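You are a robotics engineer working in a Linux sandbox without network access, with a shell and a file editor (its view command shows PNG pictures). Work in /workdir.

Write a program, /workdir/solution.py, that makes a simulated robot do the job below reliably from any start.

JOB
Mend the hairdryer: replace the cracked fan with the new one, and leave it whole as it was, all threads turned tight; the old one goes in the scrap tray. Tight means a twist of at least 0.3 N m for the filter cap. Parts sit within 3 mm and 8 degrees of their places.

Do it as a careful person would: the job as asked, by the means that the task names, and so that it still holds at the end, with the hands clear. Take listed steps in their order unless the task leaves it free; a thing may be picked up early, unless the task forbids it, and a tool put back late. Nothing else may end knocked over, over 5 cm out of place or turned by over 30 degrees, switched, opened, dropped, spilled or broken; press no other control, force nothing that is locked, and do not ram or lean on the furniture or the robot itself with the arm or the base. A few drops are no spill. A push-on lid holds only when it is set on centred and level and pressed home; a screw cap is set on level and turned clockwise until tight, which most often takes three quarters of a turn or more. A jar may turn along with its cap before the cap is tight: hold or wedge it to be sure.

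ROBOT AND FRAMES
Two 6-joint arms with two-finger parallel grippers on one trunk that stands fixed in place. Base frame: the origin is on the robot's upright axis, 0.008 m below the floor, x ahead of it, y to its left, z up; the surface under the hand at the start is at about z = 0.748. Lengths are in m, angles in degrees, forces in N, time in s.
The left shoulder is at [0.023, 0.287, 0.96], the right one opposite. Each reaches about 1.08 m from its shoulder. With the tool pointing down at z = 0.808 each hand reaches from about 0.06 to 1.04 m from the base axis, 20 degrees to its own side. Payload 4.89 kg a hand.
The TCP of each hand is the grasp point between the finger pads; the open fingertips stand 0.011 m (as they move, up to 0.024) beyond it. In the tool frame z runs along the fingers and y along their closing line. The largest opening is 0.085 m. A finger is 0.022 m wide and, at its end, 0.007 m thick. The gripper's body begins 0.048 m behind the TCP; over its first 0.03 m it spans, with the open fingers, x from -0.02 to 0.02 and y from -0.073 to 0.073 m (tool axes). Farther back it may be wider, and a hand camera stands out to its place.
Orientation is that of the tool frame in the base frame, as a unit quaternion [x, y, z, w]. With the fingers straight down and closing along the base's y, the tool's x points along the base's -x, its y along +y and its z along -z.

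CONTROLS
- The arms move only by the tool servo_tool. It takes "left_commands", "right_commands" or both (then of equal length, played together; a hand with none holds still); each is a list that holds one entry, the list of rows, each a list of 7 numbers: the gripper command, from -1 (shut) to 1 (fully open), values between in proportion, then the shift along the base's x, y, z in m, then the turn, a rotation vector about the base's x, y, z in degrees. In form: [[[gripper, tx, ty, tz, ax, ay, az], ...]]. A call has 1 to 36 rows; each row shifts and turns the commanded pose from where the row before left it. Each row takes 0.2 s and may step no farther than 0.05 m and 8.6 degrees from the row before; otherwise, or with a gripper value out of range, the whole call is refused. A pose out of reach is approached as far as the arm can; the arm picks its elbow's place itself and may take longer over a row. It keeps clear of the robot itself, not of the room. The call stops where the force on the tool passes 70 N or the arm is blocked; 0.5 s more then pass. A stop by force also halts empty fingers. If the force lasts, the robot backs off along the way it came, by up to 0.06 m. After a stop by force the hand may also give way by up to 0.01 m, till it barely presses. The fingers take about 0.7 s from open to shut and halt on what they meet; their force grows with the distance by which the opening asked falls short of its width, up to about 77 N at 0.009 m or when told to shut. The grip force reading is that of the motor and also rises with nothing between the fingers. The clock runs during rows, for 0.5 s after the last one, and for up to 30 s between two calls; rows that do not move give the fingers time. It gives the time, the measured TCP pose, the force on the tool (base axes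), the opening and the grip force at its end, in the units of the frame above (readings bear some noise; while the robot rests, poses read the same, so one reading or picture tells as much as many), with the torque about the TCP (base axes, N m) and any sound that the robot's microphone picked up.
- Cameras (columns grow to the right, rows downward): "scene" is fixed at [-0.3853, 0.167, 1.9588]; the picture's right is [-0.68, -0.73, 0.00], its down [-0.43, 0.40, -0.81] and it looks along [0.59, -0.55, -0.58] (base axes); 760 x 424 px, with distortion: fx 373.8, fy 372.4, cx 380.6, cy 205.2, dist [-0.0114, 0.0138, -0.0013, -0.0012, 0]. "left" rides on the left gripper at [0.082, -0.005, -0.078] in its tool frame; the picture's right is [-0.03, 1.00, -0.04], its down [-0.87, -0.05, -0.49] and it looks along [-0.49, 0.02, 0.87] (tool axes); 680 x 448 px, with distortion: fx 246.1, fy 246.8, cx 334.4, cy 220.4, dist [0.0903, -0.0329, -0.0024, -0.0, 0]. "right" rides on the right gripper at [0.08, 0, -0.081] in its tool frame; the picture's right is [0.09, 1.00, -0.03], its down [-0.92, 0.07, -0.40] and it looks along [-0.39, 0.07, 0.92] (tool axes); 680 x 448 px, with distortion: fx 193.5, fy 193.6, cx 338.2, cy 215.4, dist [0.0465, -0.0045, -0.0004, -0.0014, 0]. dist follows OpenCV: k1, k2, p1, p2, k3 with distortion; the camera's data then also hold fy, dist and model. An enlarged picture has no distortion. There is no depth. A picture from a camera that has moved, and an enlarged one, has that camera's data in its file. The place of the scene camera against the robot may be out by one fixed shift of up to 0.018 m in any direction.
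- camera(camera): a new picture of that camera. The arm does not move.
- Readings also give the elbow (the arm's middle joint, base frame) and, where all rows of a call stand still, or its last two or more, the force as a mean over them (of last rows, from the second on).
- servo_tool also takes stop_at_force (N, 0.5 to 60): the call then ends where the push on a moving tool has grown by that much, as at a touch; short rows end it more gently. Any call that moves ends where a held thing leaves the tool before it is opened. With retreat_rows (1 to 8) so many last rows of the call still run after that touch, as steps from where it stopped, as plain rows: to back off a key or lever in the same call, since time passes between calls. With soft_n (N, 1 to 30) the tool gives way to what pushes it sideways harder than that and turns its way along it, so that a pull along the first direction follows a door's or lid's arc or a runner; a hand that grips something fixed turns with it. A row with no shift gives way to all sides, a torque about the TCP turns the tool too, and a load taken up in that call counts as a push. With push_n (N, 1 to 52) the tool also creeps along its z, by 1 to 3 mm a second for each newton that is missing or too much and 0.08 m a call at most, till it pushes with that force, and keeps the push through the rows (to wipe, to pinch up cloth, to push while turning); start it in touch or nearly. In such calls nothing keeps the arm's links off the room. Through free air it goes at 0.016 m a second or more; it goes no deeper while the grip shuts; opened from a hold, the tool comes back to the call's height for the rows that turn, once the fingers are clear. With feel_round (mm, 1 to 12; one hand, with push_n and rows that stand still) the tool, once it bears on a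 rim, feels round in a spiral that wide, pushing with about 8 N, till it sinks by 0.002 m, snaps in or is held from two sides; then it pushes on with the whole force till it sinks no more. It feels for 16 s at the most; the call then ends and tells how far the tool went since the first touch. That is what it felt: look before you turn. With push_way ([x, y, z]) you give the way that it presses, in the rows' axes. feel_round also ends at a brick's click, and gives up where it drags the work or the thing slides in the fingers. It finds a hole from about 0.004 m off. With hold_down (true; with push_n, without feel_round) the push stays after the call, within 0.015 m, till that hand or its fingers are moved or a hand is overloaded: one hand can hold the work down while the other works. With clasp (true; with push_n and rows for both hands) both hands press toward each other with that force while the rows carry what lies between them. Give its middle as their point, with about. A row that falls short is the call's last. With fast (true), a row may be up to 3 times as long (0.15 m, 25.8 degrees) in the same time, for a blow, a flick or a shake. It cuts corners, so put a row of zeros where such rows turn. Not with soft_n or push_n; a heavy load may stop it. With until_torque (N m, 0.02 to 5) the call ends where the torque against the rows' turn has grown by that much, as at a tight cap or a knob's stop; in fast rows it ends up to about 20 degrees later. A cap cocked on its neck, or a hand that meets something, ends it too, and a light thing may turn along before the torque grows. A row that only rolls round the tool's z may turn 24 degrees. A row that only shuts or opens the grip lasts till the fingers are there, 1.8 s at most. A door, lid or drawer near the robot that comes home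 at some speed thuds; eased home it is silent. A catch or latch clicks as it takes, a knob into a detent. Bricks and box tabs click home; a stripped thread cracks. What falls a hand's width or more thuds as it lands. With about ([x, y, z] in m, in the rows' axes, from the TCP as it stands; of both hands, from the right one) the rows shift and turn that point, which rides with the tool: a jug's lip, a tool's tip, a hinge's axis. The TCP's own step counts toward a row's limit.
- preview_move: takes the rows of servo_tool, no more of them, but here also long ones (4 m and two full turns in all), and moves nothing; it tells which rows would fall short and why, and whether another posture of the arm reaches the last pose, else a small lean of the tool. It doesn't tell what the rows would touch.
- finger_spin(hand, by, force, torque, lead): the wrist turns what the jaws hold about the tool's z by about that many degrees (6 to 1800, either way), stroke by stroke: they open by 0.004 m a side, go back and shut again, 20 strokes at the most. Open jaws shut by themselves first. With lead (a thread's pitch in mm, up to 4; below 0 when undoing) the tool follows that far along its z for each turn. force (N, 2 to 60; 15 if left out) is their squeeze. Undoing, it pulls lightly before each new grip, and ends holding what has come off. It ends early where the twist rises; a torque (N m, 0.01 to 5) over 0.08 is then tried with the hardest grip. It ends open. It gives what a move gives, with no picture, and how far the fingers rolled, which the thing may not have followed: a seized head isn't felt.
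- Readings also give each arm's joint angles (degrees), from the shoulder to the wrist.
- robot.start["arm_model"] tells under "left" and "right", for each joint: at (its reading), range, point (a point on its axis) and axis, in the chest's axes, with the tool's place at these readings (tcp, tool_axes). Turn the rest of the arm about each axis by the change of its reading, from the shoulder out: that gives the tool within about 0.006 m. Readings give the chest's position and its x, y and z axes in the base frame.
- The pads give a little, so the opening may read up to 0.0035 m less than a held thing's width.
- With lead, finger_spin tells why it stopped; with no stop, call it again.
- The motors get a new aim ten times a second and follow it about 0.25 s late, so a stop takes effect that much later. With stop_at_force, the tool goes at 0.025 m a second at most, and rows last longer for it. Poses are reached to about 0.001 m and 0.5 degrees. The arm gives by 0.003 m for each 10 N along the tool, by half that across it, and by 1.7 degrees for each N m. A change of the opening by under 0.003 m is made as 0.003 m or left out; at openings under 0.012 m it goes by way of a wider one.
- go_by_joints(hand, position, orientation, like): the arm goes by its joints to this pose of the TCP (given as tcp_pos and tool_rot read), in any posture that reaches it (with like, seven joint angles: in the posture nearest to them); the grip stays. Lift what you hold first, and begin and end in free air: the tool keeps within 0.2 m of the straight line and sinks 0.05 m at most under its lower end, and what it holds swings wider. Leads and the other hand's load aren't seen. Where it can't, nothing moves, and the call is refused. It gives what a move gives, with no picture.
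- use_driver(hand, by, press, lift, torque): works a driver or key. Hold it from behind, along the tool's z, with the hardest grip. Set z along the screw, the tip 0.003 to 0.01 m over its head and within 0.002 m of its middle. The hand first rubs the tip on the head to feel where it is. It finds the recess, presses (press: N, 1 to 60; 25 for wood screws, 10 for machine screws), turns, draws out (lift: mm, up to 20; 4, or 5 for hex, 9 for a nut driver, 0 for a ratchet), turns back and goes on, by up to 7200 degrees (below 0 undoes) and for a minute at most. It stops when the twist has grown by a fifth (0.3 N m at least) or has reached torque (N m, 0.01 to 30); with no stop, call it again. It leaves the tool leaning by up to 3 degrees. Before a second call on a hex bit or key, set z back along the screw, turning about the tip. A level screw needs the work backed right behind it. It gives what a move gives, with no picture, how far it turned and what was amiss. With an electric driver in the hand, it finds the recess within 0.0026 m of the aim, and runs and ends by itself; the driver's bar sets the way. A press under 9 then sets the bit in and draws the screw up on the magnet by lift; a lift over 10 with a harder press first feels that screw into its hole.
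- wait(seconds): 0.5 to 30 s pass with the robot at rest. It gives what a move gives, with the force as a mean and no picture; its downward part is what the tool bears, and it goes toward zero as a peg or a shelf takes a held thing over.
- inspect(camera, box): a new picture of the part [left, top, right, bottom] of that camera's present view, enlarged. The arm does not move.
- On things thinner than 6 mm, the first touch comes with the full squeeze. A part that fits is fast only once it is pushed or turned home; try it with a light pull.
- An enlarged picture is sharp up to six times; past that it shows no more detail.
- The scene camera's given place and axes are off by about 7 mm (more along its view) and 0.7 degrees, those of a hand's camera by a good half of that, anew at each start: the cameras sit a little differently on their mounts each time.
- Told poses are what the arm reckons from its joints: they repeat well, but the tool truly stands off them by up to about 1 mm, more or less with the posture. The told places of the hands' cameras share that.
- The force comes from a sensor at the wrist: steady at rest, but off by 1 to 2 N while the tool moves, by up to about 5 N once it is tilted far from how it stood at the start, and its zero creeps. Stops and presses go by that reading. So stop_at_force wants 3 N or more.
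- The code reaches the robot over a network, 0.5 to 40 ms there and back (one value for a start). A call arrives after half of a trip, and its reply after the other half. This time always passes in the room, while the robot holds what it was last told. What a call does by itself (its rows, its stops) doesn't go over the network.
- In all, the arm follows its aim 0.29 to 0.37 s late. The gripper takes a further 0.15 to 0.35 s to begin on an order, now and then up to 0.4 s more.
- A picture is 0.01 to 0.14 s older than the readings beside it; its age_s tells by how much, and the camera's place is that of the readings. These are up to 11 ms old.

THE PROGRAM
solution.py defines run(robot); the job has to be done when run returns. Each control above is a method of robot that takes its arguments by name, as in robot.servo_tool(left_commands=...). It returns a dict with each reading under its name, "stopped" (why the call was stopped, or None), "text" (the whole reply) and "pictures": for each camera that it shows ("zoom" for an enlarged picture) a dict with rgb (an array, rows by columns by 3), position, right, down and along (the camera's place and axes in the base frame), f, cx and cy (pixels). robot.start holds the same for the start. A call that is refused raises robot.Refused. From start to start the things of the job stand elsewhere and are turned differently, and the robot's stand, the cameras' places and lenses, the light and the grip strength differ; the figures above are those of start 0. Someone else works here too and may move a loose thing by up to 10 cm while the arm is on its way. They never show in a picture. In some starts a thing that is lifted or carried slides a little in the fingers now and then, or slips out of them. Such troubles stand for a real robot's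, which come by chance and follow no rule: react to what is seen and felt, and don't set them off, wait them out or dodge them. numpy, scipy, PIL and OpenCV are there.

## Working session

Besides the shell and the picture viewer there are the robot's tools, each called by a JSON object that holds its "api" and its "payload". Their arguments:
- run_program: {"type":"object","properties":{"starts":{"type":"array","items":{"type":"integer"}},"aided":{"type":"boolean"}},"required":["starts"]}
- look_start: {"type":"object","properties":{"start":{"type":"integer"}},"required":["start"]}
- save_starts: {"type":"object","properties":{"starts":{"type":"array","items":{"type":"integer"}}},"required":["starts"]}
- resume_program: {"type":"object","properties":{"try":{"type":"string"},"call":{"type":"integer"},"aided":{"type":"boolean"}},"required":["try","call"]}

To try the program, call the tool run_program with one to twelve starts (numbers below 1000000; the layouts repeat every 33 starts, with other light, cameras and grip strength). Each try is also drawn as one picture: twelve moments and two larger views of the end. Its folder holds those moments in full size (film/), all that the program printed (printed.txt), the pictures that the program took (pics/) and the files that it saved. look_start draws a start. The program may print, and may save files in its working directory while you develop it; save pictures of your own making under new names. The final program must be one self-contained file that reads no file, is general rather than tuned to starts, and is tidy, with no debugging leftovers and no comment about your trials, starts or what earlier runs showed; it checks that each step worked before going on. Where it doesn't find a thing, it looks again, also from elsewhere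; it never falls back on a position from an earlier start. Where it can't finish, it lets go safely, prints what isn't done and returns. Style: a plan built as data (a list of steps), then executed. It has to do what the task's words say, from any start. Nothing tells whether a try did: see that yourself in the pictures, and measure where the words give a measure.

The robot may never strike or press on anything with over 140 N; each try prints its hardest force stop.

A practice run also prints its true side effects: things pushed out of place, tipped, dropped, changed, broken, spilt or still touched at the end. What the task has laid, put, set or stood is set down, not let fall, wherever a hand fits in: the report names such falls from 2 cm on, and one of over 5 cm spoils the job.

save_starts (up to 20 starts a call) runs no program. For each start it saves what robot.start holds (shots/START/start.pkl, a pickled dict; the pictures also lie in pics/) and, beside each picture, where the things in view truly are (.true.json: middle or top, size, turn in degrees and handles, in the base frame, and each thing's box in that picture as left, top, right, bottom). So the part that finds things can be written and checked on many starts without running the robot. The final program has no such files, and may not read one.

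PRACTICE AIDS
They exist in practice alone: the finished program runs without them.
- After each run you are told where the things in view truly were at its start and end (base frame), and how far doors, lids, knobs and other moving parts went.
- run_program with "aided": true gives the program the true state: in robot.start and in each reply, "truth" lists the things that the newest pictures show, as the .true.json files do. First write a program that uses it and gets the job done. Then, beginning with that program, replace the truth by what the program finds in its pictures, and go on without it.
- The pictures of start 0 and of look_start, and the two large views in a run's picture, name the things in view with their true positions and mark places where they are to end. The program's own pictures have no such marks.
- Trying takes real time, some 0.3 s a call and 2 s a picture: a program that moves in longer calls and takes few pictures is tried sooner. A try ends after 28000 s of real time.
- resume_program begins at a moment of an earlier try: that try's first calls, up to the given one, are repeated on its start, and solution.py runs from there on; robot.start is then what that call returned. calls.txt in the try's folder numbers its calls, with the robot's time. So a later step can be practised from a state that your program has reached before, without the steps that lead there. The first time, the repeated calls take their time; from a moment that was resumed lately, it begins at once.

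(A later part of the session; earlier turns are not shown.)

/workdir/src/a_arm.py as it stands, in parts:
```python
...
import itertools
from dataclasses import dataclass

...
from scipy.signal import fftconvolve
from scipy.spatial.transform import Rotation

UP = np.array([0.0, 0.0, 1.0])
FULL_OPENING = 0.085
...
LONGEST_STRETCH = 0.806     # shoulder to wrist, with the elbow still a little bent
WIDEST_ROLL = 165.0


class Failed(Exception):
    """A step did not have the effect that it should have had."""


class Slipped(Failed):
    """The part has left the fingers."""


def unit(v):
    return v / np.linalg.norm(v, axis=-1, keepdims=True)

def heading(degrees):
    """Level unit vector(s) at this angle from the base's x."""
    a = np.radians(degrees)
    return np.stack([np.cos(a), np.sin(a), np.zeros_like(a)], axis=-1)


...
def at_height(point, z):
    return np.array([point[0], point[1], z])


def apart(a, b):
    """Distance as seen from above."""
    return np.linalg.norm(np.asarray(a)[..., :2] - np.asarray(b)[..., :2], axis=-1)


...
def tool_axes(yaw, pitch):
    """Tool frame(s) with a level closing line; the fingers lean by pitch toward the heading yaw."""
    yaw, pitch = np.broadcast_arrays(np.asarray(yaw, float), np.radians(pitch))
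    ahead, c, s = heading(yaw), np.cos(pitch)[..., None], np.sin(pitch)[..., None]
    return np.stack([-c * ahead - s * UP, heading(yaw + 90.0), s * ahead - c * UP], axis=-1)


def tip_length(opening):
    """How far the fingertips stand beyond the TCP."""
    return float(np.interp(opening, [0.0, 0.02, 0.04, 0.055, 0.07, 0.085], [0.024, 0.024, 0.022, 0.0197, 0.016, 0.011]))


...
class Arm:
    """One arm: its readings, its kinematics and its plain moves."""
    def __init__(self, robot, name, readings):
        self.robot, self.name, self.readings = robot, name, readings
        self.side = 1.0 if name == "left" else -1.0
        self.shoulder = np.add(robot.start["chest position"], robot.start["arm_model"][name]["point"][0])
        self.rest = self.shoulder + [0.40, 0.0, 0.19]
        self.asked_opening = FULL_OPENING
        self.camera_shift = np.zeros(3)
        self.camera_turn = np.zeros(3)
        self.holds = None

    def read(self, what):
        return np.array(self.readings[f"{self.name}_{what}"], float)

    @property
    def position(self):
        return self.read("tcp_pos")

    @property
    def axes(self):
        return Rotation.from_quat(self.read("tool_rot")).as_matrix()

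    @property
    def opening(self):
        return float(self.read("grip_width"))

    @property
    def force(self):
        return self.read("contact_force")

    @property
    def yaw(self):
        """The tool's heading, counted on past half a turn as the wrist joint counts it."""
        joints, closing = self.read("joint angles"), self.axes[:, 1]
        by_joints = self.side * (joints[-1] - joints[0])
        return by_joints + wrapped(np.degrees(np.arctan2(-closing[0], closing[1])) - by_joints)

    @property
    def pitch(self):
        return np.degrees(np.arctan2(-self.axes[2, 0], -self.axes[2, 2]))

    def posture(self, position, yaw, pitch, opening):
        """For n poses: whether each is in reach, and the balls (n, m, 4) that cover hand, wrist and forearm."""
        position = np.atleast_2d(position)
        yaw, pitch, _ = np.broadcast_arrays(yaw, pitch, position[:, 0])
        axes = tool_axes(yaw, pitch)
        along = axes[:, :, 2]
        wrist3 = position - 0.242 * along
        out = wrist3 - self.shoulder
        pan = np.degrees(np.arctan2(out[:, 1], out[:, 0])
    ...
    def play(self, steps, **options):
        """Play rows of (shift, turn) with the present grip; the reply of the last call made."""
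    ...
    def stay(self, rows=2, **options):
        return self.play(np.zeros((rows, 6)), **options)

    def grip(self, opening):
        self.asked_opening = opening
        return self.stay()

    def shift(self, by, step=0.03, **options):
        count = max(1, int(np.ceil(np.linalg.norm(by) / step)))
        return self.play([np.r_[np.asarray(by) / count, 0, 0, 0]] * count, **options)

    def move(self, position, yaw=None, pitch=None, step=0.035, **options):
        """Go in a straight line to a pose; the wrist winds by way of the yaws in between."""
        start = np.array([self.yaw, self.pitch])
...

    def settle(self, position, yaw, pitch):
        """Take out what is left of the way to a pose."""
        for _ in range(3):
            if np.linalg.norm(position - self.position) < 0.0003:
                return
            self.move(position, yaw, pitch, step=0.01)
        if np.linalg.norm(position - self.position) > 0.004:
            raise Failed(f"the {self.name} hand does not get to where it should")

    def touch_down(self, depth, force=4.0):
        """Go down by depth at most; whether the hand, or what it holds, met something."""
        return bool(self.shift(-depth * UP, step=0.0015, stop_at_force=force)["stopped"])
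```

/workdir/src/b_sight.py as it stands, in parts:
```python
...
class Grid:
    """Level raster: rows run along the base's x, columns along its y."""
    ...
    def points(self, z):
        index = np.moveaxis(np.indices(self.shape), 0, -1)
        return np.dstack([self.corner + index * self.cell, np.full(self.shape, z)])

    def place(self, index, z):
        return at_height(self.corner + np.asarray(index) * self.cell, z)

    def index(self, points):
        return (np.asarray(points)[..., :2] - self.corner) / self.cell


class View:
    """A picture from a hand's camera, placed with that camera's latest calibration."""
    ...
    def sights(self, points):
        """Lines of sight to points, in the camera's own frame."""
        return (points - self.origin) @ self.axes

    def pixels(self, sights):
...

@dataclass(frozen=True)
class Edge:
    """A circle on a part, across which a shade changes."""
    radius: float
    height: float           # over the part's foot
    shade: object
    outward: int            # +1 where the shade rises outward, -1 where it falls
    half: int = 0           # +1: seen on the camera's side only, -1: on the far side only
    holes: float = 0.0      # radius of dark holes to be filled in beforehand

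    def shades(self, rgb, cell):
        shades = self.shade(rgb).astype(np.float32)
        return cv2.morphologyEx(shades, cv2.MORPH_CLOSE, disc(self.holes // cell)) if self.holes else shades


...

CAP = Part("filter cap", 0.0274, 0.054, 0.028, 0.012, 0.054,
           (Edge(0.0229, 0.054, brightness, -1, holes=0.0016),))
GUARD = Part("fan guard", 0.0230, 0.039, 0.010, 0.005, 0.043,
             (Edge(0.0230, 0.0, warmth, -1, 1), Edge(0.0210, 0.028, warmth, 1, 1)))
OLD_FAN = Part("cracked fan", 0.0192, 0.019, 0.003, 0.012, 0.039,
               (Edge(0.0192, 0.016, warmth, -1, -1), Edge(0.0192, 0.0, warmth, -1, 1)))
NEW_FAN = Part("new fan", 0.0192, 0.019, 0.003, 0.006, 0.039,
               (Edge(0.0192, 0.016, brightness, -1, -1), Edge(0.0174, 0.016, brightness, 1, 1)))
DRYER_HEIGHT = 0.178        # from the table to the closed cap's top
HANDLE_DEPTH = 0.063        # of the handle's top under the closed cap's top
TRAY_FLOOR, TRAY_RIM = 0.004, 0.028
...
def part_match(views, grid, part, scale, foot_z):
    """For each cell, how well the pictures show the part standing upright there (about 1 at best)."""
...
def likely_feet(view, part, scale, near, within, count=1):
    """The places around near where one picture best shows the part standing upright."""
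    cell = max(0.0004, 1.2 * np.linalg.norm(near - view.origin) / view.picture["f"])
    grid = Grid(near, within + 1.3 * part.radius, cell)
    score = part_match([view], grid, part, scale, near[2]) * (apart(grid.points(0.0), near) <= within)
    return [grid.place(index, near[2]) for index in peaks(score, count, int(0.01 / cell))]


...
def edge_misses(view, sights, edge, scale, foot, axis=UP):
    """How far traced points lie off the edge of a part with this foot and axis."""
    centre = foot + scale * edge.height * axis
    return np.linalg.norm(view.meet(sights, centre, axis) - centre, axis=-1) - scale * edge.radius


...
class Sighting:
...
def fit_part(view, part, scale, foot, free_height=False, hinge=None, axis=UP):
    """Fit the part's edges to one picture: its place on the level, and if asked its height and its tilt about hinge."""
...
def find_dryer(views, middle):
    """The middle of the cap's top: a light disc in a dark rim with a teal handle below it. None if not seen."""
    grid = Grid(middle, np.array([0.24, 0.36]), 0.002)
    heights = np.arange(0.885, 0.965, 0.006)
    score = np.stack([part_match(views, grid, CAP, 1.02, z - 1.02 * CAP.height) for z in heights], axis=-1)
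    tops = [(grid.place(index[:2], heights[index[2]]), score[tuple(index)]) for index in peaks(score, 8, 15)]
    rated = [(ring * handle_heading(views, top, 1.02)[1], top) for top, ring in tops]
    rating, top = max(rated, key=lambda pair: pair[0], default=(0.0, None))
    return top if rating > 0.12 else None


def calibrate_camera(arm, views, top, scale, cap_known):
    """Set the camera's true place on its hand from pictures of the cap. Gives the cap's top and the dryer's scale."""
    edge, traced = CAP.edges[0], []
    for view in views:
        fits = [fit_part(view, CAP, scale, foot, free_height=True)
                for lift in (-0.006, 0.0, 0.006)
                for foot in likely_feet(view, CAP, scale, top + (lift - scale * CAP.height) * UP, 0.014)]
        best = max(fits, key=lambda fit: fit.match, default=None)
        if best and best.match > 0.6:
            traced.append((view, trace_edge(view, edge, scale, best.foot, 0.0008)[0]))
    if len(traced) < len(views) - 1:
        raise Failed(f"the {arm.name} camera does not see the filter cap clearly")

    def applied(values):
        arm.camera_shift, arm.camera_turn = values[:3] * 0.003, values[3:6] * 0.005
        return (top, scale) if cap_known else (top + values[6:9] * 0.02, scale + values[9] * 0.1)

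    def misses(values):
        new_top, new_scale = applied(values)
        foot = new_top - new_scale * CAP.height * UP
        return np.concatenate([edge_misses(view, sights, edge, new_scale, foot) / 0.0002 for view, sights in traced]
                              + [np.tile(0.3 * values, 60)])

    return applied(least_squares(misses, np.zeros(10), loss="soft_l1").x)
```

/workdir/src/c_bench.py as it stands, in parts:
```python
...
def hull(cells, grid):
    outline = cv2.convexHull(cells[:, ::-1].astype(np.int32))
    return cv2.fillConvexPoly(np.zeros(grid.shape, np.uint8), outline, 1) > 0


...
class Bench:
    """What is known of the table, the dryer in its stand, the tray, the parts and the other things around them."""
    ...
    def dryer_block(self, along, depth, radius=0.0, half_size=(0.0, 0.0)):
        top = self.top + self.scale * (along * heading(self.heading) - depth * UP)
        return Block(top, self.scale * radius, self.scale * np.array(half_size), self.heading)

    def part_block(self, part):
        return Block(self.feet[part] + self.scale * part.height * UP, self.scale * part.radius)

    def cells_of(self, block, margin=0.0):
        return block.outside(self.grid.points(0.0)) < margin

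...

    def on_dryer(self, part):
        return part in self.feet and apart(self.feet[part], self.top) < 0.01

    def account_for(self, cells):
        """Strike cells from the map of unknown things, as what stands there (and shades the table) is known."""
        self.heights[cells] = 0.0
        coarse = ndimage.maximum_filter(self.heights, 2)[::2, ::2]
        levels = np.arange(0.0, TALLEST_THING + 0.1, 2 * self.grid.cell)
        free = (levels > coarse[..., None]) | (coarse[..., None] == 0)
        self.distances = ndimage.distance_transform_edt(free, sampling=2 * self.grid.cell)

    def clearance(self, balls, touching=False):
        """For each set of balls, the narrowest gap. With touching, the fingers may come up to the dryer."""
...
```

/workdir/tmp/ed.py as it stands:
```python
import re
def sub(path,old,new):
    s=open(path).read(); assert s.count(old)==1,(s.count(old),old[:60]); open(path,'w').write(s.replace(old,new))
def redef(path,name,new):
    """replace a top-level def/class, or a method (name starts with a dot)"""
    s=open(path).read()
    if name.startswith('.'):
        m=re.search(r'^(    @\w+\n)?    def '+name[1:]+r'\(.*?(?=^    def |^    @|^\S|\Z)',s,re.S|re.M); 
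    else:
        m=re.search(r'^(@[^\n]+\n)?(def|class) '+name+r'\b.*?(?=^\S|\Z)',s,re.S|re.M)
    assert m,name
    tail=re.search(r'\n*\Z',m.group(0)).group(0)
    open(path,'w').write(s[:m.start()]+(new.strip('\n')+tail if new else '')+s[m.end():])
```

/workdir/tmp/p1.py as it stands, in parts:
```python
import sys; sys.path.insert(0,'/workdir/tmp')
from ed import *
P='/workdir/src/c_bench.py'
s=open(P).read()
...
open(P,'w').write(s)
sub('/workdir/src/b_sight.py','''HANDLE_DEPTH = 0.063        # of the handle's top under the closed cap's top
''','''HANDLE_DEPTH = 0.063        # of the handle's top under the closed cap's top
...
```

```bash
cd /workdir && cat > src/d_plan.py <<'E'


# --------------------------------------------------------------------------- poses and routes

@dataclass
class Pose:
    """A pose that brings some point of a hand to aim; the score is mostly the room that it leaves."""
    arm: Arm
    aim: np.ndarray
    position: np.ndarray
    yaw: float
    pitch: float
    score: float


def best_of(poses, purpose):
    best = max(filter(None, poses), key=lambda pose: pose.score, default=None)
    if best is None:
        raise Failed(f"no hand has room to {purpose}")
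    return best


def together(pose, *others):
    """The first pose, scored as the weakest of several that are all needed; None if one is missing."""
    poses = (pose, *others)
    return replace(pose, score=min(p.score for p in poses) + 0.1 * sum(p.score for p in poses)) if all(poses) else None


class Planner:
    """Chooses poses and routes that keep the hands off everything on the bench and off each other."""

    def __init__(self, arms, bench):
        self.arms, self.bench = arms, bench

    def room(self, arm, positions, yaw, pitch, opening, touching=False, other_balls=None):
        """The narrowest gap in each pose; minus infinity where it is out of reach."""
        in_reach, balls = arm.posture(positions, yaw, pitch, opening)
        if other_balls is None:
            other_balls = next(other for other in self.arms if other is not arm).balls
        gaps, balls = np.full(len(in_reach), -np.inf), balls[in_reach]
        if len(balls):
            between = cdist(balls[..., :3].reshape(-1, 3), other_balls[:, :3]) - other_balls[:, 3]
            between = between.min(axis=1).reshape(balls.shape[:2]) - balls[..., 3]
            gaps[in_reach] = np.minimum(self.bench.clearance(balls, touching), between.min(axis=1) - 0.01)
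        return gaps

    def pose(self, arm, pitch, aims, point, opening, liking=0.0, turned=0.0, headroom=0.06, **around):
        """The best pose that brings a point of the hand (tool frame) to one of the aims, or None."""
        turns = np.arange(-150.0, 151.0, 10.0)
        aims = np.atleast_2d(aims)
        which, turn = (a.ravel() for a in np.meshgrid(np.arange(len(aims)), turns))
        yaws = arm.bearing(aims[which]) + turn
        positions = aims[which] - tool_axes(yaws, pitch) @ point
        gaps = self.room(arm, positions, yaws, pitch, opening, **around)
        gaps[~arm.posture(positions + headroom * UP, yaws, pitch, opening)[0]] = -np.inf
        score = (np.minimum(gaps, AMPLE_ROOM) + 0.05 * np.minimum(gaps, 2 * AMPLE_ROOM) - 0.0002 * abs(pitch)
                 - 0.00002 * np.abs(turn - turned) + np.broadcast_to(liking, len(aims))[which])
        best = np.where(gaps > 0.0, score, -np.inf).argmax()
        return Pose(arm, aims[which[best]], positions[best], yaws[best], pitch, score[best]) if gaps[best] > 0 else None

    def viewpoint(self, arms, aim, distance, turned=0.0):
        return best_of((self.pose(arm, pitch, aim, distance * UP, FULL_OPENING, turned=turned, headroom=0.02)
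                        for arm in arms for pitch in ([arm.holds.pitch] if arm.holds else PITCHES + (40, 50))), "look")

    def turning_range(self, arm, position, opening):
        """The two yaws between which the upright hand can best turn at a position, and the room that it has."""
        yaws = arm.bearing(position) + np.arange(-144.0, 145.0, TURN_STEP)
        gaps = np.minimum(self.room(arm, np.tile(position, (len(yaws), 1)), yaws, 0.0, opening, True), AMPLE_ROOM)
        return max((gaps[first:first + steps + 1].min() + 0.001 * (steps - 15)
                    - 0.00001 * abs(yaws[first] + yaws[first + steps] - 2 * yaws.mean()), yaws[first], yaws[first + steps])
                   for steps in (6, 10, 15) for first in range(len(yaws) - steps))

    def parking_places(self, part):
        """Places on bare table, and how well each is liked: roomy, away from the other parts, near the dryer."""
        bench = self.bench
        free = bench.bare & ~bench.cells_of(bench.tray, 0.01) & ~bench.cells_of(bench.plate, 0.01)
        spare = ndimage.distance_transform_edt(free)[::6, ::6] * bench.grid.cell - bench.scale * part.radius
        places = bench.grid.points(bench.table_z)[::6, ::6]
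        from_parts = np.min([np.full(spare.shape, 0.11)] + [apart(places, foot) for foot in bench.feet.values()], axis=0)
        liking = 0.4 * np.minimum(spare, 0.03) + 0.4 * from_parts - 0.04 * apart(places, bench.top) - 0.05
        usable = (spare > 0.004) & (from_parts > 0.065) & (apart(places, bench.top) < 0.32)
        if not usable.any():
            raise Failed(f"the table has no free place for the {part.name}")
        return places[usable], liking[usable]

    def route(self, arm, position, yaw, pitch):
        """Corners (x, y, z, yaw, pitch) of a way up, across and down, no higher and no longer than need be."""
        start, end = np.r_[arm.position, arm.yaw, arm.pitch], np.r_[position, yaw, pitch]
        levels = np.arange(max(start[2], end[2]), self.bench.table_z + 0.45, 0.015)
        detours = [np.zeros(5)] + [np.r_[size * heading(angle), 0, 0] for size in (0.07, 0.15, 0.25)
                                   for angle in np.arange(0.0, 360.0, 60.0)]
        routes = []
        for z, detour in sorted(itertools.product(levels, detours), key=lambda way: way[0] + np.linalg.norm(way[1])):
            corners = [arm.raised(corner, z) for corner in (start, (start + end) / 2 + detour, end)]
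            path = np.vstack([np.linspace(a, b, 25) for a, b in zip(corners, corners[1:])])
            gap = min(self.room(arm, path[:, :3], path[:, 3], path[:, 4], arm.opening).min(), self.load_gap(arm, path))
            routes.append((min(gap, AMPLE_ROOM) - 0.00001 * len(routes), corners + [end]))
            if gap >= AMPLE_ROOM:
                break
        gap, corners = max(routes, key=lambda route: route[0], default=(0.0, None))
        if gap <= 0.0:
            raise Failed(f"the {arm.name} hand has no free way")
        return corners

    def load_gap(self, arm, path):
        """The narrowest gap under the part that the hand carries along a path."""
        if arm.holds is None:
            return np.inf
        feet = path[:, :3] + tool_axes(path[:, 3], path[:, 4]) @ arm.holds.foot
        rim = feet[:, None] + arm.holds.width / 2 * heading(np.arange(0.0, 360.0, 45.0))
        return min(self.bench.clearance(np.dstack([rim, np.zeros(rim.shape[:2])])).min(),
                   feet[:, 2].min() - self.bench.table_z)

    def travel(self, pose, above=0.0):
        arm, position = pose.arm, pose.position + above * UP
        if apart(position, arm.position) > 0.01 or abs(pose.yaw - arm.yaw) + abs(pose.pitch - arm.pitch) > 15:
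            up, *across, down = self.route(arm, position, pose.yaw, pose.pitch)
            for leg in ([up], across, [down]):
                arm.follow(leg)
        arm.settle(position, pose.yaw, pose.pitch)
E
cat > src/e_job.py <<'E'


# --------------------------------------------------------------------------- the job

@dataclass
class Hold:
    """How a part sits in a hand."""
    part: Part
    foot: np.ndarray        # in the tool frame
    pitch: float            # of the tool, at which the part hangs upright
    width: float


class Job:
    """The steps of the repair and the handling that they share."""

    def __init__(self, robot):
        readings = dict(robot.start)
        self.arms = [Arm(robot, name, readings) for name in ("left", "right")]
        self.middle = np.array([0.8, np.mean([arm.position[1] for arm in self.arms]), 0.0])
        self.shifts = itertools.cycle([(0.0, 0.0), (-0.06, 0.09), (-0.06, -0.09)])
        self.views, self.bench, self.planner = [], None, None

    # ---- looking

    def survey(self):
        """Take pictures from above with both hands and find the dryer and the tray in them."""
        middle = self.middle + [*next(self.shifts), 0.0]
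        for arm in self.arms:
            arm.grip(FULL_OPENING)
            arm.follow([arm.rest])
        for arm in self.arms:
            for ahead, aside in ((-0.14, 0.26), (0.0, 0.26), (0.14, 0.26), (0.14, 0.08), (0.0, 0.06), (-0.14, 0.08)):
                position = middle + [ahead, arm.side * aside, SURVEY_HEIGHT]
                while not arm.posture(position, 0.0, 0.0, FULL_OPENING)[0][0]:
                    position -= 0.005 * heading(arm.bearing(position))
                arm.follow([np.r_[position, 0.0, 0.0]])
                self.views.append(arm.look())
            arm.follow([arm.rest])
        top = find_dryer(self.views, middle)
        if top is None:
            raise Failed("the hairdryer is not to be seen")
        self.map_bench(top, top[2] - USUAL_SCALE * DRYER_HEIGHT)

    def map_bench(self, top, table_z):
        self.bench = Bench(self.views, top, table_z)
        self.planner = Planner(self.arms, self.bench)

    def measure(self):
        """Feel the heights of cap and table, and set both cameras right by the cap."""
        near, far = sorted(self.arms, key=lambda arm: apart(arm.shoulder, self.bench.top))
        top = at_height(self.bench.top, self.feel_height([near], self.bench.top))
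        table_z = self.feel_height([near], *self.planner.parking_places(CAP))
        scale = (top[2] - table_z) / DRYER_HEIGHT
        if not 0.88 < scale < 1.15:
            raise Failed("the heights that were felt do not fit the hairdryer")
        for arm in (near, far):
            views = []
            for turned, distance in ((-120, 0.05), (-40, 0.13), (40, 0.05), (120, 0.13)):
                self.go(self.planner.viewpoint([arm], top, distance, turned))
                arm.grip(FULL_OPENING)
                views.append(arm.look(top, 0.042))
            top = calibrate_camera(arm, views, top, scale, arm is far)
        self.map_bench(top, table_z)

    def feel_height(self, arms, aims, liking=0.0):
        pose = best_of((self.planner.pose(arm, 0, aims, SHUT_TIP, 0.0, liking, headroom=0.03, touching=True)
                        for arm in arms), "feel a height")
        pose.arm.grip(0.0)
        self.go(pose, above=0.022)
        if not pose.arm.touch_down(0.045):
            raise Failed("the fingertips met nothing")
        height = pose.arm.contact_height(SHUT_TIP)
        pose.arm.shift(0.02 * UP)
        return height

    def locate(self, arm, part, near, within):
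        """Where the hand's camera sees the part's foot around near, or None."""
        scale = self.bench.scale
        view = arm.look(near + scale * part.height / 2 * UP, within + 0.8 * part.height + 0.5 * part.radius)
        fits = [fit_part(view, part, scale, foot) for foot in likely_feet(view, part, scale, near, within, 3)]
        for fit in sorted(fits, key=lambda fit: -fit.match):
            if within <= 0.03:
                return fit.foot if fit.match > 0.55 else None
            foot = self.locate(arm, part, fit.foot, 0.015) if fit.match > 0.3 else None
            if foot is not None:
                return foot
        return None

    def search(self, part, near=None):
        """Look for a part from one place after another, beginning where it is most likely."""
        bench = self.bench
        bench.feet.pop(part, None)
        if near is None:
            grid = Grid(bench.top, np.array([0.19, 0.28]), 0.0016)
            score = part_match(self.views, grid, part, bench.scale, bench.table_z)
            near = grid.place(np.unravel_index(score.argmax(), score.shape), bench.table_z)
        aims = Grid(near, 0.4, 0.1).points(bench.table_z).reshape(-1, 3)
        for aim in sorted(aims[bench.over_table(aims)], key=lambda aim: apart(aim, near)):
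            pose = self.planner.viewpoint(self.arms, aim, 0.25)
            self.go(pose)
            pose.arm.grip(FULL_OPENING)
            foot = self.locate(pose.arm, part, aim, 0.12)
            if foot is not None:
                bench.feet[part] = foot
                bench.account_for(bench.cells_of(bench.part_block(part), 0.02))
                return
        raise Failed(f"the {part.name} is not to be found")

    def see_in_hand(self, arm):
        """Measure how the part sits between the fingers."""
        hold, scale = arm.holds, self.bench.scale
        foot = arm.position + arm.axes @ hold.foot
        view = arm.look(foot + scale * hold.part.height / 2 * UP, 0.012 + 0.6 * hold.part.height + 0.6 * hold.part.radius)
        fits = [fit_part(view, hold.part, scale, guess, free_height=True, hinge=arm.axes[:, 1])
                for sunk in (0.0, 0.005) for guess in likely_feet(view, hold.part, scale, foot - sunk * UP, 0.01)]
        fit = max(fits, key=lambda fit: fit.match, default=None)
        if fit and fit.match > 0.55:
            hold.foot = (fit.foot - arm.position) @ arm.axes * [1.0, 0.0, 1.0]
            lean = np.degrees(np.arcsin(fit.axis @ heading(arm.yaw)))
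            if abs(lean) > 3.0:
                hold.pitch = arm.pitch + lean
        return fit

    # ---- handling

    def go(self, pose, above=0.0):
        """Take one hand to a pose, with the other out of its way."""
        for arm in self.arms:
            if arm is not pose.arm:
                self.retire(arm)
        self.planner.travel(pose, above)

    def retire(self, arm):
        self.planner.travel(Pose(arm, None, arm.rest[:3], 0.0, 0.0, 0.0))

    def width(self, part):
        return 2 * self.bench.scale * part.radius

    def grasp_point(self, part, pitch):
        """Where the part's foot is in the tool frame when it is properly held."""
        lean = np.sin(np.radians(pitch))
        drop = part.tips_at + 0.011 * (1 - lean) * lean
        return np.array([0.011 * lean, 0.0, tip_length(self.width(part))]) - drop * UP @ tool_axes(0.0, pitch)

    def grasp(self, arm, pitch, part, feet, liking=0.0, **around):
        """The best pose in which the hand holds the part with its foot at one of these places."""
        return self.planner.pose(arm, pitch, feet, self.grasp_point(part, pitch), self.width(part) + JAW_PLAY, liking,
                                 touching=bool(np.all(apart(feet, self.bench.top) < 0.01)), **around)

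    def pick(self, part, goals, liking=0.0):
        """Take the part in a hand that can also bring it to one of the goals."""
        bench = self.bench
        for _ in range(5):
            foot = bench.feet.pop(part)
            poses = [together(self.grasp(arm, pitch, part, foot), self.grasp(arm, pitch, part, goals, liking))
                     for arm in self.arms for pitch in PITCHES]
            bench.feet[part] = foot
            pose = best_of(poses, f"take the {part.name}")
            self.go(pose, above=bench.scale * part.height - part.tips_at + 0.02)
            pose.arm.grip(self.width(part) + JAW_PLAY)
            seen = self.locate(pose.arm, part, foot, 0.025)
            if seen is None:
                self.search(part, foot)
            elif apart(seen, foot) > 0.006:
                bench.feet[part] = seen
            else:
                self.close_on(replace(pose, aim=seen, position=pose.position + seen - foot), part)
                return pose.arm
        raise Failed(f"the {part.name} is not where it was seen")

    def close_on(self, pose, part):
        """From above the part, go down around it and grip it."""
        arm = pose.arm
        arm.grip(self.width(part) + JAW_PLAY)
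        arm.settle(at_height(pose.position, arm.position[2]), pose.yaw, pose.pitch)
        depth = arm.position[2] - pose.position[2]
        if arm.touch_down(depth, force=6.0):
            arm.shift(depth * UP)
            raise Failed(f"the fingers met something beside the {part.name}")
        arm.settle(pose.position, pose.yaw, pose.pitch)
        arm.grip(self.width(part) - part.squeeze)
        if abs(arm.opening - self.width(part)) > 0.0035:
            arm.grip(self.width(part) + JAW_PLAY)
            arm.shift(depth * UP)
            raise Failed(f"the fingers did not get hold of the {part.name}")
        arm.holds = Hold(part, (pose.aim - arm.position) @ arm.axes * [1.0, 0.0, 1.0], pose.pitch, arm.opening)
        self.bench.feet.pop(part, None)

    def carry(self, arm, goals, liking=0.0):
        """Bring the held part over the best of the goals, and note how it sits in the fingers by then."""
        hold, bench = arm.holds, self.bench
        to_dryer = bool(np.all(apart(goals, bench.top) < 0.01))
        above = 0.008 + (bench.scale * hold.part.entry if to_dryer else TRAY_RIM)
        for _ in range(2):
            pose = best_of([self.planner.pose(arm, hold.pitch, goals, hold.foot, hold.width + JAW_PLAY, liking,
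                                              turned=arm.yaw - arm.bearing(arm.position), touching=to_dryer)],
                           f"set the {hold.part.name} down")
            self.go(pose, above)
            goals, liking, foot = pose.aim, 0.0, hold.foot
            self.see_in_hand(arm)
            if np.linalg.norm(hold.foot - foot) < 0.003 and hold.pitch == pose.pitch:
                break
        arm.settle(pose.aim + above * UP - tool_axes(pose.yaw, hold.pitch) @ hold.foot, pose.yaw, hold.pitch)
        return pose.aim

    def lower(self, arm, goal):
        """Lower the held part till it bears on something; how far above the goal its foot then is."""
        if not arm.touch_down(arm.point(arm.holds.foot)[2] - goal[2] + 0.008):
            raise Failed(f"the {arm.holds.part.name} met nothing to stand on")
        return arm.contact_height(arm.holds.foot) - goal[2]

    def release(self, arm, foot):
        hold, arm.holds = arm.holds, None
        self.bench.feet[hold.part] = foot
        arm.grip(hold.width + JAW_PLAY)
        arm.shift((self.bench.scale * hold.part.height - hold.part.tips_at + 0.02) * UP, step=0.01)

    def holder(self, part, goals, liking=0.0):
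        """The hand that holds the part, once it has been picked up."""
        arms = [arm for arm in self.arms if arm.holds and arm.holds.part is part]
        return arms[0] if arms else self.pick(part, goals, liking)

    def is_fast(self, arm):
        """Whether the held part resists a light pull."""
        arm.shift(0.0035 * UP, step=0.001)
        arm.stay(3)
        fast = arm.force[2] - arm.free_force[2] < -2.0
        arm.shift(-0.0035 * UP, step=0.001)
        return fast

    # ---- steps

    def hand_at_cap(self, cap_lift):
        """Take the hand that has most room over the cap; gives it and its poses at both ends of a stroke."""
        foot = self.bench.seat(CAP) + cap_lift * UP
        position = foot - tool_axes(0.0, 0.0) @ self.grasp_point(CAP, 0.0)
        ranges = {arm: self.planner.turning_range(arm, position, self.width(CAP) + JAW_PLAY) for arm in self.arms}
        arm = max(self.arms, key=lambda arm: ranges[arm][0] - 0.01 * apart(arm.shoulder, foot))
        gap, *yaws = ranges[arm]
        if gap < -0.009:
            raise Failed("no hand has room to turn the filter cap")
        return arm, *(Pose(arm, foot, position, yaw, 0.0, gap) for yaw in yaws)

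    def unscrew(self):
        arm, start, end = self.hand_at_cap(0.003)
        rows = round((end.yaw - start.yaw) / TURN_STEP)
        self.go(start, above=0.04)
        for stroke in range(int(MOST_CAP_TURN / (rows * TURN_STEP))):
            risen = min(stroke * rows * TURN_STEP / 360 * THREAD_PITCH, CAP.proud)
            self.close_on(replace(start, aim=self.bench.seat(CAP) + risen * UP), CAP)
            if arm.play([[0, 0, THREAD_PITCH * TURN_STEP / 360, 0, 0, TURN_STEP]] * rows)["stopped"]:
                raise Failed("the filter cap does not turn")
            if not self.is_fast(arm):
                return
            arm.holds, self.bench.feet[CAP] = None, self.bench.seat(CAP)
            arm.grip(self.width(CAP) + JAW_PLAY)
        raise Failed("the filter cap does not come off")

    def put_aside(self, part):
        if part in self.bench.feet and not self.bench.on_dryer(part):
            return
        places = self.planner.parking_places(part)
        arm = self.holder(part, *places)
        foot = self.carry(arm, *places)
        if abs(self.lower(arm, foot)) > 0.009:
            self.bench.bare &= apart(self.bench.grid.points(0.0), foot) > 0.04
            raise Failed(f"something is in the way where the {part.name} was to stand")
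        self.release(arm, foot)
        if self.locate(arm, part, foot, 0.025) is None:
            self.search(part, foot)

    def pull_fan(self):
        """Pull the cracked fan off its shaft while the other hand presses the dryer into its stand."""
        bench, planner = self.bench, self.planner
        seat, spot = bench.seat(OLD_FAN), bench.dryer_block(0.093, HANDLE_DEPTH).top
        pairs = []
        for (puller, helper), pitch in itertools.product((self.arms, self.arms[::-1]), PITCHES):
            at_tray = self.grasp(puller, pitch, OLD_FAN, *bench.tray_places())
            for helper_pitch, turned in itertools.product((20, 30, 40, 50), (-40, 0, 40)):
                press = planner.pose(helper, helper_pitch, spot, SHUT_CORNER, 0.0, turned=turned, touching=True)
                if press:
                    balls = helper.posture(press.position, press.yaw, press.pitch, 0.0)[1][0]
                    pull = together(self.grasp(puller, pitch, OLD_FAN, seat, other_balls=balls), press)
                    if pull:
                        pairs.append((pull.score + (0.3 * at_tray.score if at_tray else -0.01), pull, press))
        if not pairs:
            raise Failed("the two hands have no room at the hairdryer")
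        _, pull, press = max(pairs, key=lambda pair: pair[0])
        press.arm.grip(0.0)
        self.go(press, above=0.015)
        if not press.arm.touch_down(0.025) or abs(press.arm.contact_height(SHUT_CORNER) - spot[2]) > 0.008:
            raise Failed("the fingertips did not find the hairdryer's handle")
        press.arm.stay(10, push_n=28, push_way=[0, 0, -1], hold_down=True)
        planner.travel(pull, above=0.03)
        self.close_on(pull, OLD_FAN)
        stuck = pull.arm.shift(0.02 * UP, step=0.001, stop_at_force=50)["stopped"]
        pull.arm.stay(3)
        if stuck or pull.arm.force[2] - pull.arm.free_force[2] < -3.0:
            pull.arm.settle(pull.position, pull.yaw, pull.pitch)
            self.release(pull.arm, seat)
            raise Failed("the cracked fan does not come off")
        press.arm.shift(0.03 * UP, step=0.01)

    def scrap(self):
        """Lay the cracked fan in the tray."""
        arm = self.holder(OLD_FAN, *self.bench.tray_places())
        foot = self.carry(arm, *self.bench.tray_places())
        arm.look()
        if abs(self.lower(arm, foot)) > 0.009:
            raise Failed("the cracked fan did not reach the tray's floor")
        self.release(arm, foot)
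        self.locate(arm, OLD_FAN, foot, 0.025)

    def fit(self, part):
        """Put a part on the dryer, feeling for its seat if it comes to rest too high."""
        seat = self.bench.seat(part)
        arm = self.holder(part, seat)
        self.carry(arm, seat)
        for _ in range(3):
            if self.lower(arm, seat) < part.proud + 0.002:
                self.release(arm, seat + part.proud * UP)
                self.locate(arm, part, seat + part.proud * UP, 0.01)
                return
            arm.stay(5, push_n=10, feel_round=4, push_way=[0, 0, -1])
            arm.shift(0.004 * UP, step=0.002)
        raise Failed(f"the {part.name} does not go into its seat")

    def press_fan(self):
        """Press the new fan's hub with shut fingertips till it snaps on, and try it with a light pull."""
        seat = self.bench.seat(NEW_FAN)
        hub = self.bench.part_block(NEW_FAN).top
        pose = best_of((self.planner.pose(arm, 0, hub, SHUT_TIP, 0.0, -0.01 * apart(arm.shoulder, hub), headroom=0.03,
                                          touching=True) for arm in self.arms), "press the new fan")
        arm = pose.arm
        arm.grip(0.0)
        self.go(pose, above=0.015)
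        if not arm.touch_down(0.025) or abs(arm.contact_height(SHUT_TIP) - hub[2]) > 0.004:
            raise Failed("the new fan's hub is not where it should be")
        for push in (20, 35, 52):
            if "snap" in str(arm.stay(12, push_n=push).get("heard")):
                break
        arm.shift(0.035 * UP, step=0.01)
        pose = best_of([self.grasp(arm, 0, NEW_FAN, seat)], "try the new fan")
        self.go(pose, above=0.035)
        self.close_on(pose, NEW_FAN)
        fast = self.is_fast(arm)
        self.release(arm, seat)
        if not fast:
            raise Failed("the new fan is still loose")

    def tighten(self):
        arm, end, start = self.hand_at_cap(0.003)
        rows = round((start.yaw - end.yaw) / TURN_STEP)
        self.go(start, above=0.04)
        for _ in range(int(MOST_CAP_TURN / (rows * TURN_STEP))):
            self.close_on(start, CAP)
            seated = arm.play([[0, 0, 0, 0, 0, -TURN_STEP]] * rows, push_n=4, until_torque=CAP_TWIST)["stopped"]
            for _ in range(30 if seated else 0):
                arm.play([[0, 0, 0, 0, 0, -0.7]] + [np.zeros(6)] * 2)
                if arm.twist > CAP_TWIST:
                    self.release(arm, self.bench.seat(CAP))
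                    return
            arm.holds, self.bench.feet[CAP] = None, self.bench.seat(CAP)
            arm.grip(self.width(CAP) + JAW_PLAY)
        raise Failed("the filter cap does not get tight")

    def stand_clear(self):
        for arm in sorted(self.arms, key=lambda arm: -arm.position[2]):
            self.retire(arm)


@dataclass(frozen=True)
class Step:
    what: str
    action: object
    parts: tuple = ()


PLAN = [
    Step("look the bench over", Job.survey),
    Step("measure the hairdryer", Job.measure),
    Step("find the new fan", Job.search, (NEW_FAN,)),
    Step("unscrew the filter cap", Job.unscrew),
    Step("put the filter cap aside", Job.put_aside, (CAP,)),
    Step("put the fan guard aside, with the lint filter on it", Job.put_aside, (GUARD,)),
    Step("pull the cracked fan off", Job.pull_fan),
    Step("lay the cracked fan in the scrap tray", Job.scrap),
    Step("put the new fan on the shaft", Job.fit, (NEW_FAN,)),
    Step("press the new fan home", Job.press_fan),
    Step("put the fan guard and the lint filter back", Job.fit, (GUARD,)),
    Step("set the filter cap on its thread", Job.fit, (CAP,)),
    Step("screw the filter cap tight", Job.tighten),
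    Step("take the hands clear", Job.stand_clear),
]


def run(robot):
    job = Job(robot)
    for step in PLAN:
        print(step.what)
        step.action(job, *step.parts)
E
python - <<'E'
import sys; sys.path.insert(0,'/workdir/tmp')
from ed import *
A='/workdir/src/a_arm.py'; B='/workdir/src/b_sight.py'; C='/workdir/src/c_bench.py'
sub(A,'from dataclasses import dataclass','from dataclasses import dataclass, replace')
sub(A,'from scipy.spatial.transform','from scipy.spatial.distance import cdist\nfrom scipy.spatial.transform')
sub(A,'''WIDEST_ROLL = 165.0
''','''WIDEST_ROLL = 165.0
SHUT_TIP = np.array([0.0, 0.0, 0.024])          # tool frame: the middle of the shut fingertips
SHUT_CORNER = np.array([0.011, 0.0, 0.024])     # and their lower edge when the tool leans
GIVE = 0.0003               # of the arm along the tool, for each newton
SURVEY_HEIGHT = 1.08
PITCHES = (0, 10, 20, 30)
AMPLE_ROOM = 0.022
JAW_PLAY = 0.014            # by which the open jaws are wider than a part
TURN_STEP = 8.0
THREAD_PITCH = 0.003
MOST_CAP_TURN = 1800.0
CAP_TWIST = 0.5             # N m; the job asks for 0.3 at least
''')
sub(A,'''        self.rest = self.shoulder + [0.40, 0.0, 0.19]
''','''        self.rest = np.r_[self.shoulder + [0.40, 0.0, 0.19], 0.0, 0.0]
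''')
sub(A,'''        self.holds = None

''','''        self.first_view = View(robot.start["pictures"][name], self)
        self.free_force, self.free_torque = self.force, self.read("torque")
        self.holds = None

''')
sub(A,'''    def posture(self''','''    @property
    def twist(self):
        """How hard the held thing resists being turned clockwise."""
        return self.read("torque")[2] - self.free_torque[2]

    @property
    def balls(self):
        return self.posture(self.position, self.yaw, self.pitch, self.opening)[1][0]

    def point(self, in_tool):
        return self.position + self.axes @ in_tool

    def bearing(self, points):
        """The heading from the shoulder to points."""
        return np.degrees(np.arctan2(points[..., 1] - self.shoulder[1], points[..., 0] - self.shoulder[0]))

    def raised(self, corner, z):
        """A pose (x, y, z, yaw, pitch) taken up toward z as far as the arm reaches."""
        corners = np.linspace(corner, np.r_[corner[:2], max(z, corner[2]), corner[3:]], 40)
        in_reach = self.posture(corners[:, :3], corner[3], corner[4], 0.0)[0]
        return corners[in_reach][-1] if in_reach.any() else corner

    def posture(self''')
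redef(A,'.grip','''
    def grip(self, opening):
        """Set the opening; what the sensor reads before the empty fingers close serves as its zero."""
        if opening < self.asked_opening and self.holds is None:
            self.stay(3)
            self.free_force, self.free_torque = self.force, self.read("torque")
        if opening != self.asked_opening:
            self.asked_opening = opening
            self.stay()
''')
redef(A,'.move','''
    def follow(self, corners, step=0.03):
        """Go through poses (x, y, z, yaw, pitch) in straight lines; the wrist winds by way of the yaws in between."""
        path = [np.r_[self.position, self.yaw, self.pitch]]
        for corner in corners:
            way = corner - path[-1]
            count = np.ceil(max(np.linalg.norm(way[:3]) / step, np.linalg.norm(way[3:]) / 7.5))
            if np.linalg.norm(way[:3]) > 0.0003 or np.linalg.norm(way[3:]) > 0.5:
                path += list(np.linspace(path[-1], corner, int(count) + 1)[1:])
        if len(path) > 1:
            path = np.array(path)
            frames = Rotation.from_matrix([self.axes, *tool_axes(path[1:, 3], path[1:, 4])])
            turns = (frames[1:] * frames[:-1].inv()).as_rotvec(degrees=True)
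            stopped = self.play(np.hstack([np.diff(path[:, :3], axis=0), turns]))["stopped"]
            if stopped:
                raise Failed(stopped)
''')
redef(A,'.settle','''
    def settle(self, position, yaw, pitch):
        """Take out what is left of the way to a pose."""
        for _ in range(3):
            self.follow([np.r_[position, yaw, pitch]], step=0.015)
        if np.linalg.norm(position - self.position) > 0.004:
            raise Failed(f"the {self.name} hand does not get to where it should")
''')
s=open(A).read().rstrip('\n')+'''

    def contact_height(self, in_tool):
        """The height of what a point of the hand has just touched."""
        return self.point(in_tool)[2]

    def look(self, at=None, radius=None):
        """A picture from the hand's camera: the whole view, or a ball around a point, enlarged."""
        if at is None:
            return View(self.robot.camera(camera=self.name)["pictures"][self.name], self)
        first = self.first_view
        sight = first.sights(first.tcp + first.tool @ ((at - self.position) @ self.axes))
        u, v = first.pixels(sight + radius * np.vstack([np.eye(3), -np.eye(3)]))
        rows, columns = first.rgb.shape[:2]
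        box = np.clip([u.min(), v.min(), u.max(), v.max()], [0, 0, 20, 20], [columns - 20, rows - 20, columns, rows])
        return View(self.robot.inspect(camera=self.name, box=box.astype(int).tolist())["pictures"]["zoom"], self)
'''
open(A,'w').write(s)
redef(B,'Part','''
@dataclass(frozen=True)
class Part:
    """A round part at nominal size."""
    name: str
    radius: float
    height: float
    tips_at: float          # height of the fingertips over its foot when it is held
    squeeze: float          # by which the opening asked is less than its width
    seat: float             # depth of its foot under the closed cap's top
    entry: float            # height over its seat of what it goes over
    proud: float            # by which it stands over its seat till it is pressed or screwed home
    edges: tuple
''')
sub(B,'0.028, 0.012, 0.054,','0.026, 0.012, 0.054, 0.050, 0.006,')
sub(B,'0.010, 0.005, 0.043,','0.010, 0.006, 0.043, 0.023, 0.0,')
sub(B,'0.003, 0.012, 0.039,','0.003, 0.012, 0.039, 0.011, 0.0,')
sub(B,'0.003, 0.006, 0.039,','0.003, 0.006, 0.039, 0.011, 0.001,')
sub(B,'''DRYER_HEIGHT = 0.178 ''','''USUAL_SCALE = 1.02
DRYER_HEIGHT = 0.178 ''')
s=open(B).read(); s=s.replace('CAP, 1.02, z - 1.02 * CAP.height','CAP, USUAL_SCALE, z - USUAL_SCALE * CAP.height').replace('top, 1.02)','top, USUAL_SCALE)'); open(B,'w').write(s)
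s=open(B).read(); i=s.index('    def applied(values):')
s=s[:i]+'''    def applied(values):
        arm.camera_shift, arm.camera_turn = values[:3] * 0.003, values[3:6] * 0.005
        return top if cap_known else top + 0.02 * np.r_[values[6:], 0.0]

    def misses(values):
        foot = applied(values) - scale * CAP.height * UP
        return np.concatenate([edge_misses(view, sights, edge, scale, foot) / 0.0002 for view, sights in traced]
                              + [np.tile(0.3 * values, 60)])

    return applied(least_squares(misses, np.zeros(8), loss="soft_l1").x)
'''
s=s.replace("Gives the cap's top and the dryer's scale.","Gives the middle of the cap's top.")
open(B,'w').write(s)
sub(C,'''    def on_dryer(self''','''    def tray_places(self):
        """Places on the tray's floor, and how well each is liked: the nearer its middle, the better."""
        places = Grid(self.tray.top, 0.016, 0.008).points(self.table_z + TRAY_FLOOR).reshape(-1, 3)
        return places, -0.2 * apart(places, self.tray.top)

    def over_table(self, points):
        table = hull(np.argwhere(self.bare), self.grid)
        return ndimage.map_coordinates(table, self.grid.index(points).T, order=0) & (apart(points, self.top) < 0.36)

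    def on_dryer(self''')
E
cat > tmp/dbg.py <<'E'


# ---- development only
import pickle, time as _t, traceback
np.set_printoptions(precision=1, suppress=True, linewidth=200)
_LOG = []; _TH = {}; _N = [0]
class _Robot:
    def __init__(s, r): s._r = r; s.start = r.start; s.Refused = r.Refused; s._note(r.start)
    def _note(s, rep):
        t = rep.get('truth')
        for x in (t or []): _TH[x['name']] = x
        s.last_truth = t
    def __getattr__(s, n):
        f = getattr(s._r, n)
        def g(**k):
            rep = f(**k); _N[0] += 1; s._note(rep)
            ex = {a: b for a, b in rep.items() if not a.startswith(('left', 'right', 'chest', 'text', 'pictures', 'truth', 'time', 'stopped'))}
            st = rep.get('stopped')
            if ex or (st and 'force on the tool changed' not in st):
                h = 'left' if 'left_commands' in k else 'right'
                print('      #%d' % _N[0], n, {a: b for a, b in k.items() if 'commands' not in a}, st, ex, rep.get(h + '_contact_force'), rep.get(h + '_torque'))
            return rep
        return g
def _true(part):
    x = _TH.get(part.name)
    return (at_height(x['centre'], x['foot_top_z'][0]), x['tilt']) if x else (np.full(3, np.nan), None)
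def _wrap(cls, name, after):
    f = getattr(cls, name)
    def g(self, *a, **k):
        r = f(self, *a, **k); after(self, r, *a, **k); return r
    setattr(cls, name, g)
def _look(arm, v, at=None, radius=None):
    _LOG.append(dict(n=_N[0], pic=dict(v.picture), hand=arm.name, p=arm.position, axes=arm.axes, w=arm.opening, at=at, radius=radius, truth=arm.robot.last_truth,
                     shift=arm.camera_shift, turn=arm.camera_turn, holds=arm.holds and arm.holds.part.name, tag=traceback.extract_stack()[-3].name))
_wrap(Arm, 'look', _look)
def _loc(job, r, arm, part, near, within, *a, **k):
    _LOG[-1].update(part=part.name, near=near, within=within)
    print('    #%d locate' % _N[0], arm.name, part.name, within, None if r is None else ('vs guess', (r - near) * 1e3, 'vs truth', (r - _true(part)[0]) * 1e3))
_wrap(Job, 'locate', _loc)
_sih = Job.see_in_hand
def _see(job, arm):
    h = arm.holds; f0 = h.foot.copy(); r = _sih(job, arm); _LOG[-1].update(part=h.part.name, near=arm.point(f0))
    print('    #%d in hand' % _N[0], h.part.name, r and 'match %.2f tilt %.1f y %.1f' % (r.match, r.tilt, 1e3 * (r.foot - arm.position) @ arm.axes[:, 1]), 'change', (h.foot - f0) * 1e3, 'vs truth', (arm.point(h.foot) - _true(h.part)[0]) * 1e3, _true(h.part)[1])
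    return r
Job.see_in_hand = _see
_wrap(Planner, 'travel', lambda p, r, pose, above=0: pose.aim is not None and print('    #%d travel' % _N[0], pose.arm.name, (pose.aim - p.bench.top) * 1e3, 'yaw %.0f pitch %.0f score %.1f' % (pose.yaw, pose.pitch, pose.score * 1e3)))
_wrap(Job, 'lower', lambda j, r, arm, goal: print('    #%d lower %.1f' % (_N[0], r * 1e3), arm.force))
_wrap(Job, 'is_fast', lambda j, r, arm: print('    #%d fast' % _N[0], r))
_wrap(Job, 'close_on', lambda j, r, pose, part: print('    #%d close' % _N[0], part.name, 'w %.1f of %.1f' % (pose.arm.opening * 1e3, j.width(part) * 1e3), pose.arm.read('grasp_force'), pose.arm.force - pose.arm.free_force))
_JOB = []
def _mb(j, r, top, tz):
    _JOB[:] = [j]
    t = _TH.get('filter cap')
    print('    bench', top * 1e3, 'table %.1f scale %.3f heading %.1f' % (tz * 1e3, j.bench.scale, j.bench.heading), t and (t['centre'], t['foot_top_z']), _TH.get('new fan', {}).get('foot_top_z'), [(a.camera_shift * 1e3, np.degrees(a.camera_turn)) for a in j.arms])
_wrap(Job, 'map_bench', _mb)
_run = run
def run(robot):
    t0 = _t.process_time()
    try:
        _run(_Robot(robot))
    except Exception:
        print(traceback.format_exc())
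    finally:
        print('calls', _N[0], 'cpu %.0f' % (_t.process_time() - t0))
        for v in _LOG: v['pic']['rgb'] = cv2.imencode('.png', np.asarray(v['pic']['rgb']))[1]
        b = _JOB and _JOB[0].bench
        pickle.dump(dict(views=_LOG, bench=b and dict(top=b.top, table_z=b.table_z, scale=b.scale, heading=b.heading, heights=b.heights.astype(np.float16), bare=b.bare)), open('log.pkl', 'wb'))
E
cat > build.sh <<'E'
#!/bin/sh
cd /workdir
if [ "$1" = final ]; then cat src/[a-z]_*.py > solution.py; else cat src/[a-z]_*.py tmp/dbg.py "$@" > solution.py; fi
python -c "import ast;ast.parse(open('/workdir/solution.py').read())" && wc -l solution.py
E
chmod +x build.sh; ./build.sh; python -m pyflakes solution.py 2>&1 | head
```

```text
1343 solution.py
python3.13: No module named pyflakes
```

{"api": "run_program", "payload": {"starts": [0], "aided": true}}

```text
start 0: the program ran to its end; ended at 171 s after 127 calls; force stops 0; side effects: none; picture: runs/016_start0/film.png
truly, at the start (base frame, m): new fan middle [0.651, -0.27, 0.757], turned 85.0 degrees; filter cap middle [0.777, -0.088, 0.899], turned -89.0 degrees; scrap tray inside top [0.789, 0.074, 0.752], turned -81.0 degrees; pen pot middle [0.707, -0.447, 0.797], turned -142.0 degrees; green hair spike middle [0.783, -0.325, 0.788], turned -146.0 degrees; hair color box middle [0.845, -0.203, 0.825], turned -139.0 degrees; blue hair spike middle [0.786, -0.405, 0.793], turned -98.0 degrees; cordless hairdryer middle [0.834, -0.087, 0.828], turned -89.0 degrees
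truly, at the end (base frame, m): new fan middle [0.651, -0.27, 0.757], turned 85.0 degrees; filter cap middle [0.777, -0.088, 0.899], turned -89.0 degrees; scrap tray inside top [0.789, 0.074, 0.752], turned -81.0 degrees; pen pot middle [0.707, -0.447, 0.797], turned -142.0 degrees
aw -35 pitch 30 score 14.8
      #92 inspect {'camera': 'left', 'box': [272, 163, 409, 300]} None {'3.31 times; it has an f, cx and cy of its own': ''} None None
    #95 travel left [0.8 2.3 4.9] yaw -75 pitch 10 score 22.2
      #96 inspect {'camera': 'left', 'box': [288, 137, 382, 231]} None {'4.84 times; it has an f, cx and cy of its own': ''} None None
    #101 travel left [0.8 2.3 4.9] yaw -15 pitch 10 score 21.8
      #102 inspect {'camera': 'left', 'box': [271, 164, 409, 301]} None {'3.31 times; it has an f, cx and cy of its own': ''} None None
    #107 travel left [0.8 2.3 4.9] yaw 15 pitch 10 score 20.8
      #108 inspect {'camera': 'left', 'box': [288, 137, 382, 231]} None {'4.84 times; it has an f, cx and cy of its own': ''} None None
    bench [776.8 -88.5 925.9] table 747.9 scale 1.000 heading 0.5 ([0.777, -0.088, 0.899], [0.872, 0.926]) [0.748, 0.767] [(array([ 0.9,  0.1, -4.4]), array([-0.4, -0.3,  0.1])), (array([-1.9,  0.6, -3.4]), array([-0.1,  0.2, -0. ]))]
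find the new fan
    #119 travel right [-127.6 -182.4 -178. ] yaw 14 pitch 0 score 24.2
      #120 inspect {'camera': 'right', 'box': [241, 95, 413, 267]} None {'2.65 times; it has an f, cx and cy of its own': ''} None None
      #121 inspect {'camera': 'right', 'box': [303, 159, 350, 206]} None {'9.60 times; it has an f, cx and cy of its own': ''} None None
    #121 locate right new fan 0.015 ('vs guess', array([-0. ,  0.2,  0. ]), 'vs truth', array([ 0.3, -0.7, -0.1]))
    #121 locate right new fan 0.12 ('vs guess', array([2. , 0.1, 0. ]), 'vs truth', array([ 0.3, -0.7, -0.1]))
unscrew the filter cap
Traceback (most recent call last):
  File "solution.py", line 1336, in run
    _run(_Robot(robot))
    ~~~~^^^^^^^^^^^^^^^
  File "solution.py", line 1276, in run
    step.action(job, *step.parts)
    ~~~~~~~~~~~^^^^^^^^^^^^^^^^^^
  File "solution.py", line 1122, in unscrew
    self.go(start, above=0.04)
    ~~~~~~~^^^^^^^^^^^^^^^^^^^
  File "solution.py", line 1006, in go
    self.planner.travel(pose, above)
    ~~~~~~~~~~~~~~~~~~~^^^^^^^^^^^^^
  File "solution.py", line 1306, in g
    r = f(self, *a, **k); after(self, r, *a, **k); return r
  File "solution.py", line 871, in travel
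    up, *across, down = self.route(arm, position, pose.yaw, pose.pitch)
                        ~~~~~~~~~~^^^^^^^^^^^^^^^^^^^^^^^^^^^^^^^^^^^^^
  File "solution.py", line 856, in route
    raise Failed(f"the {arm.name} hand has no free way")
<run_path>.Failed: the left hand has no free way

calls 127 cpu 13
```

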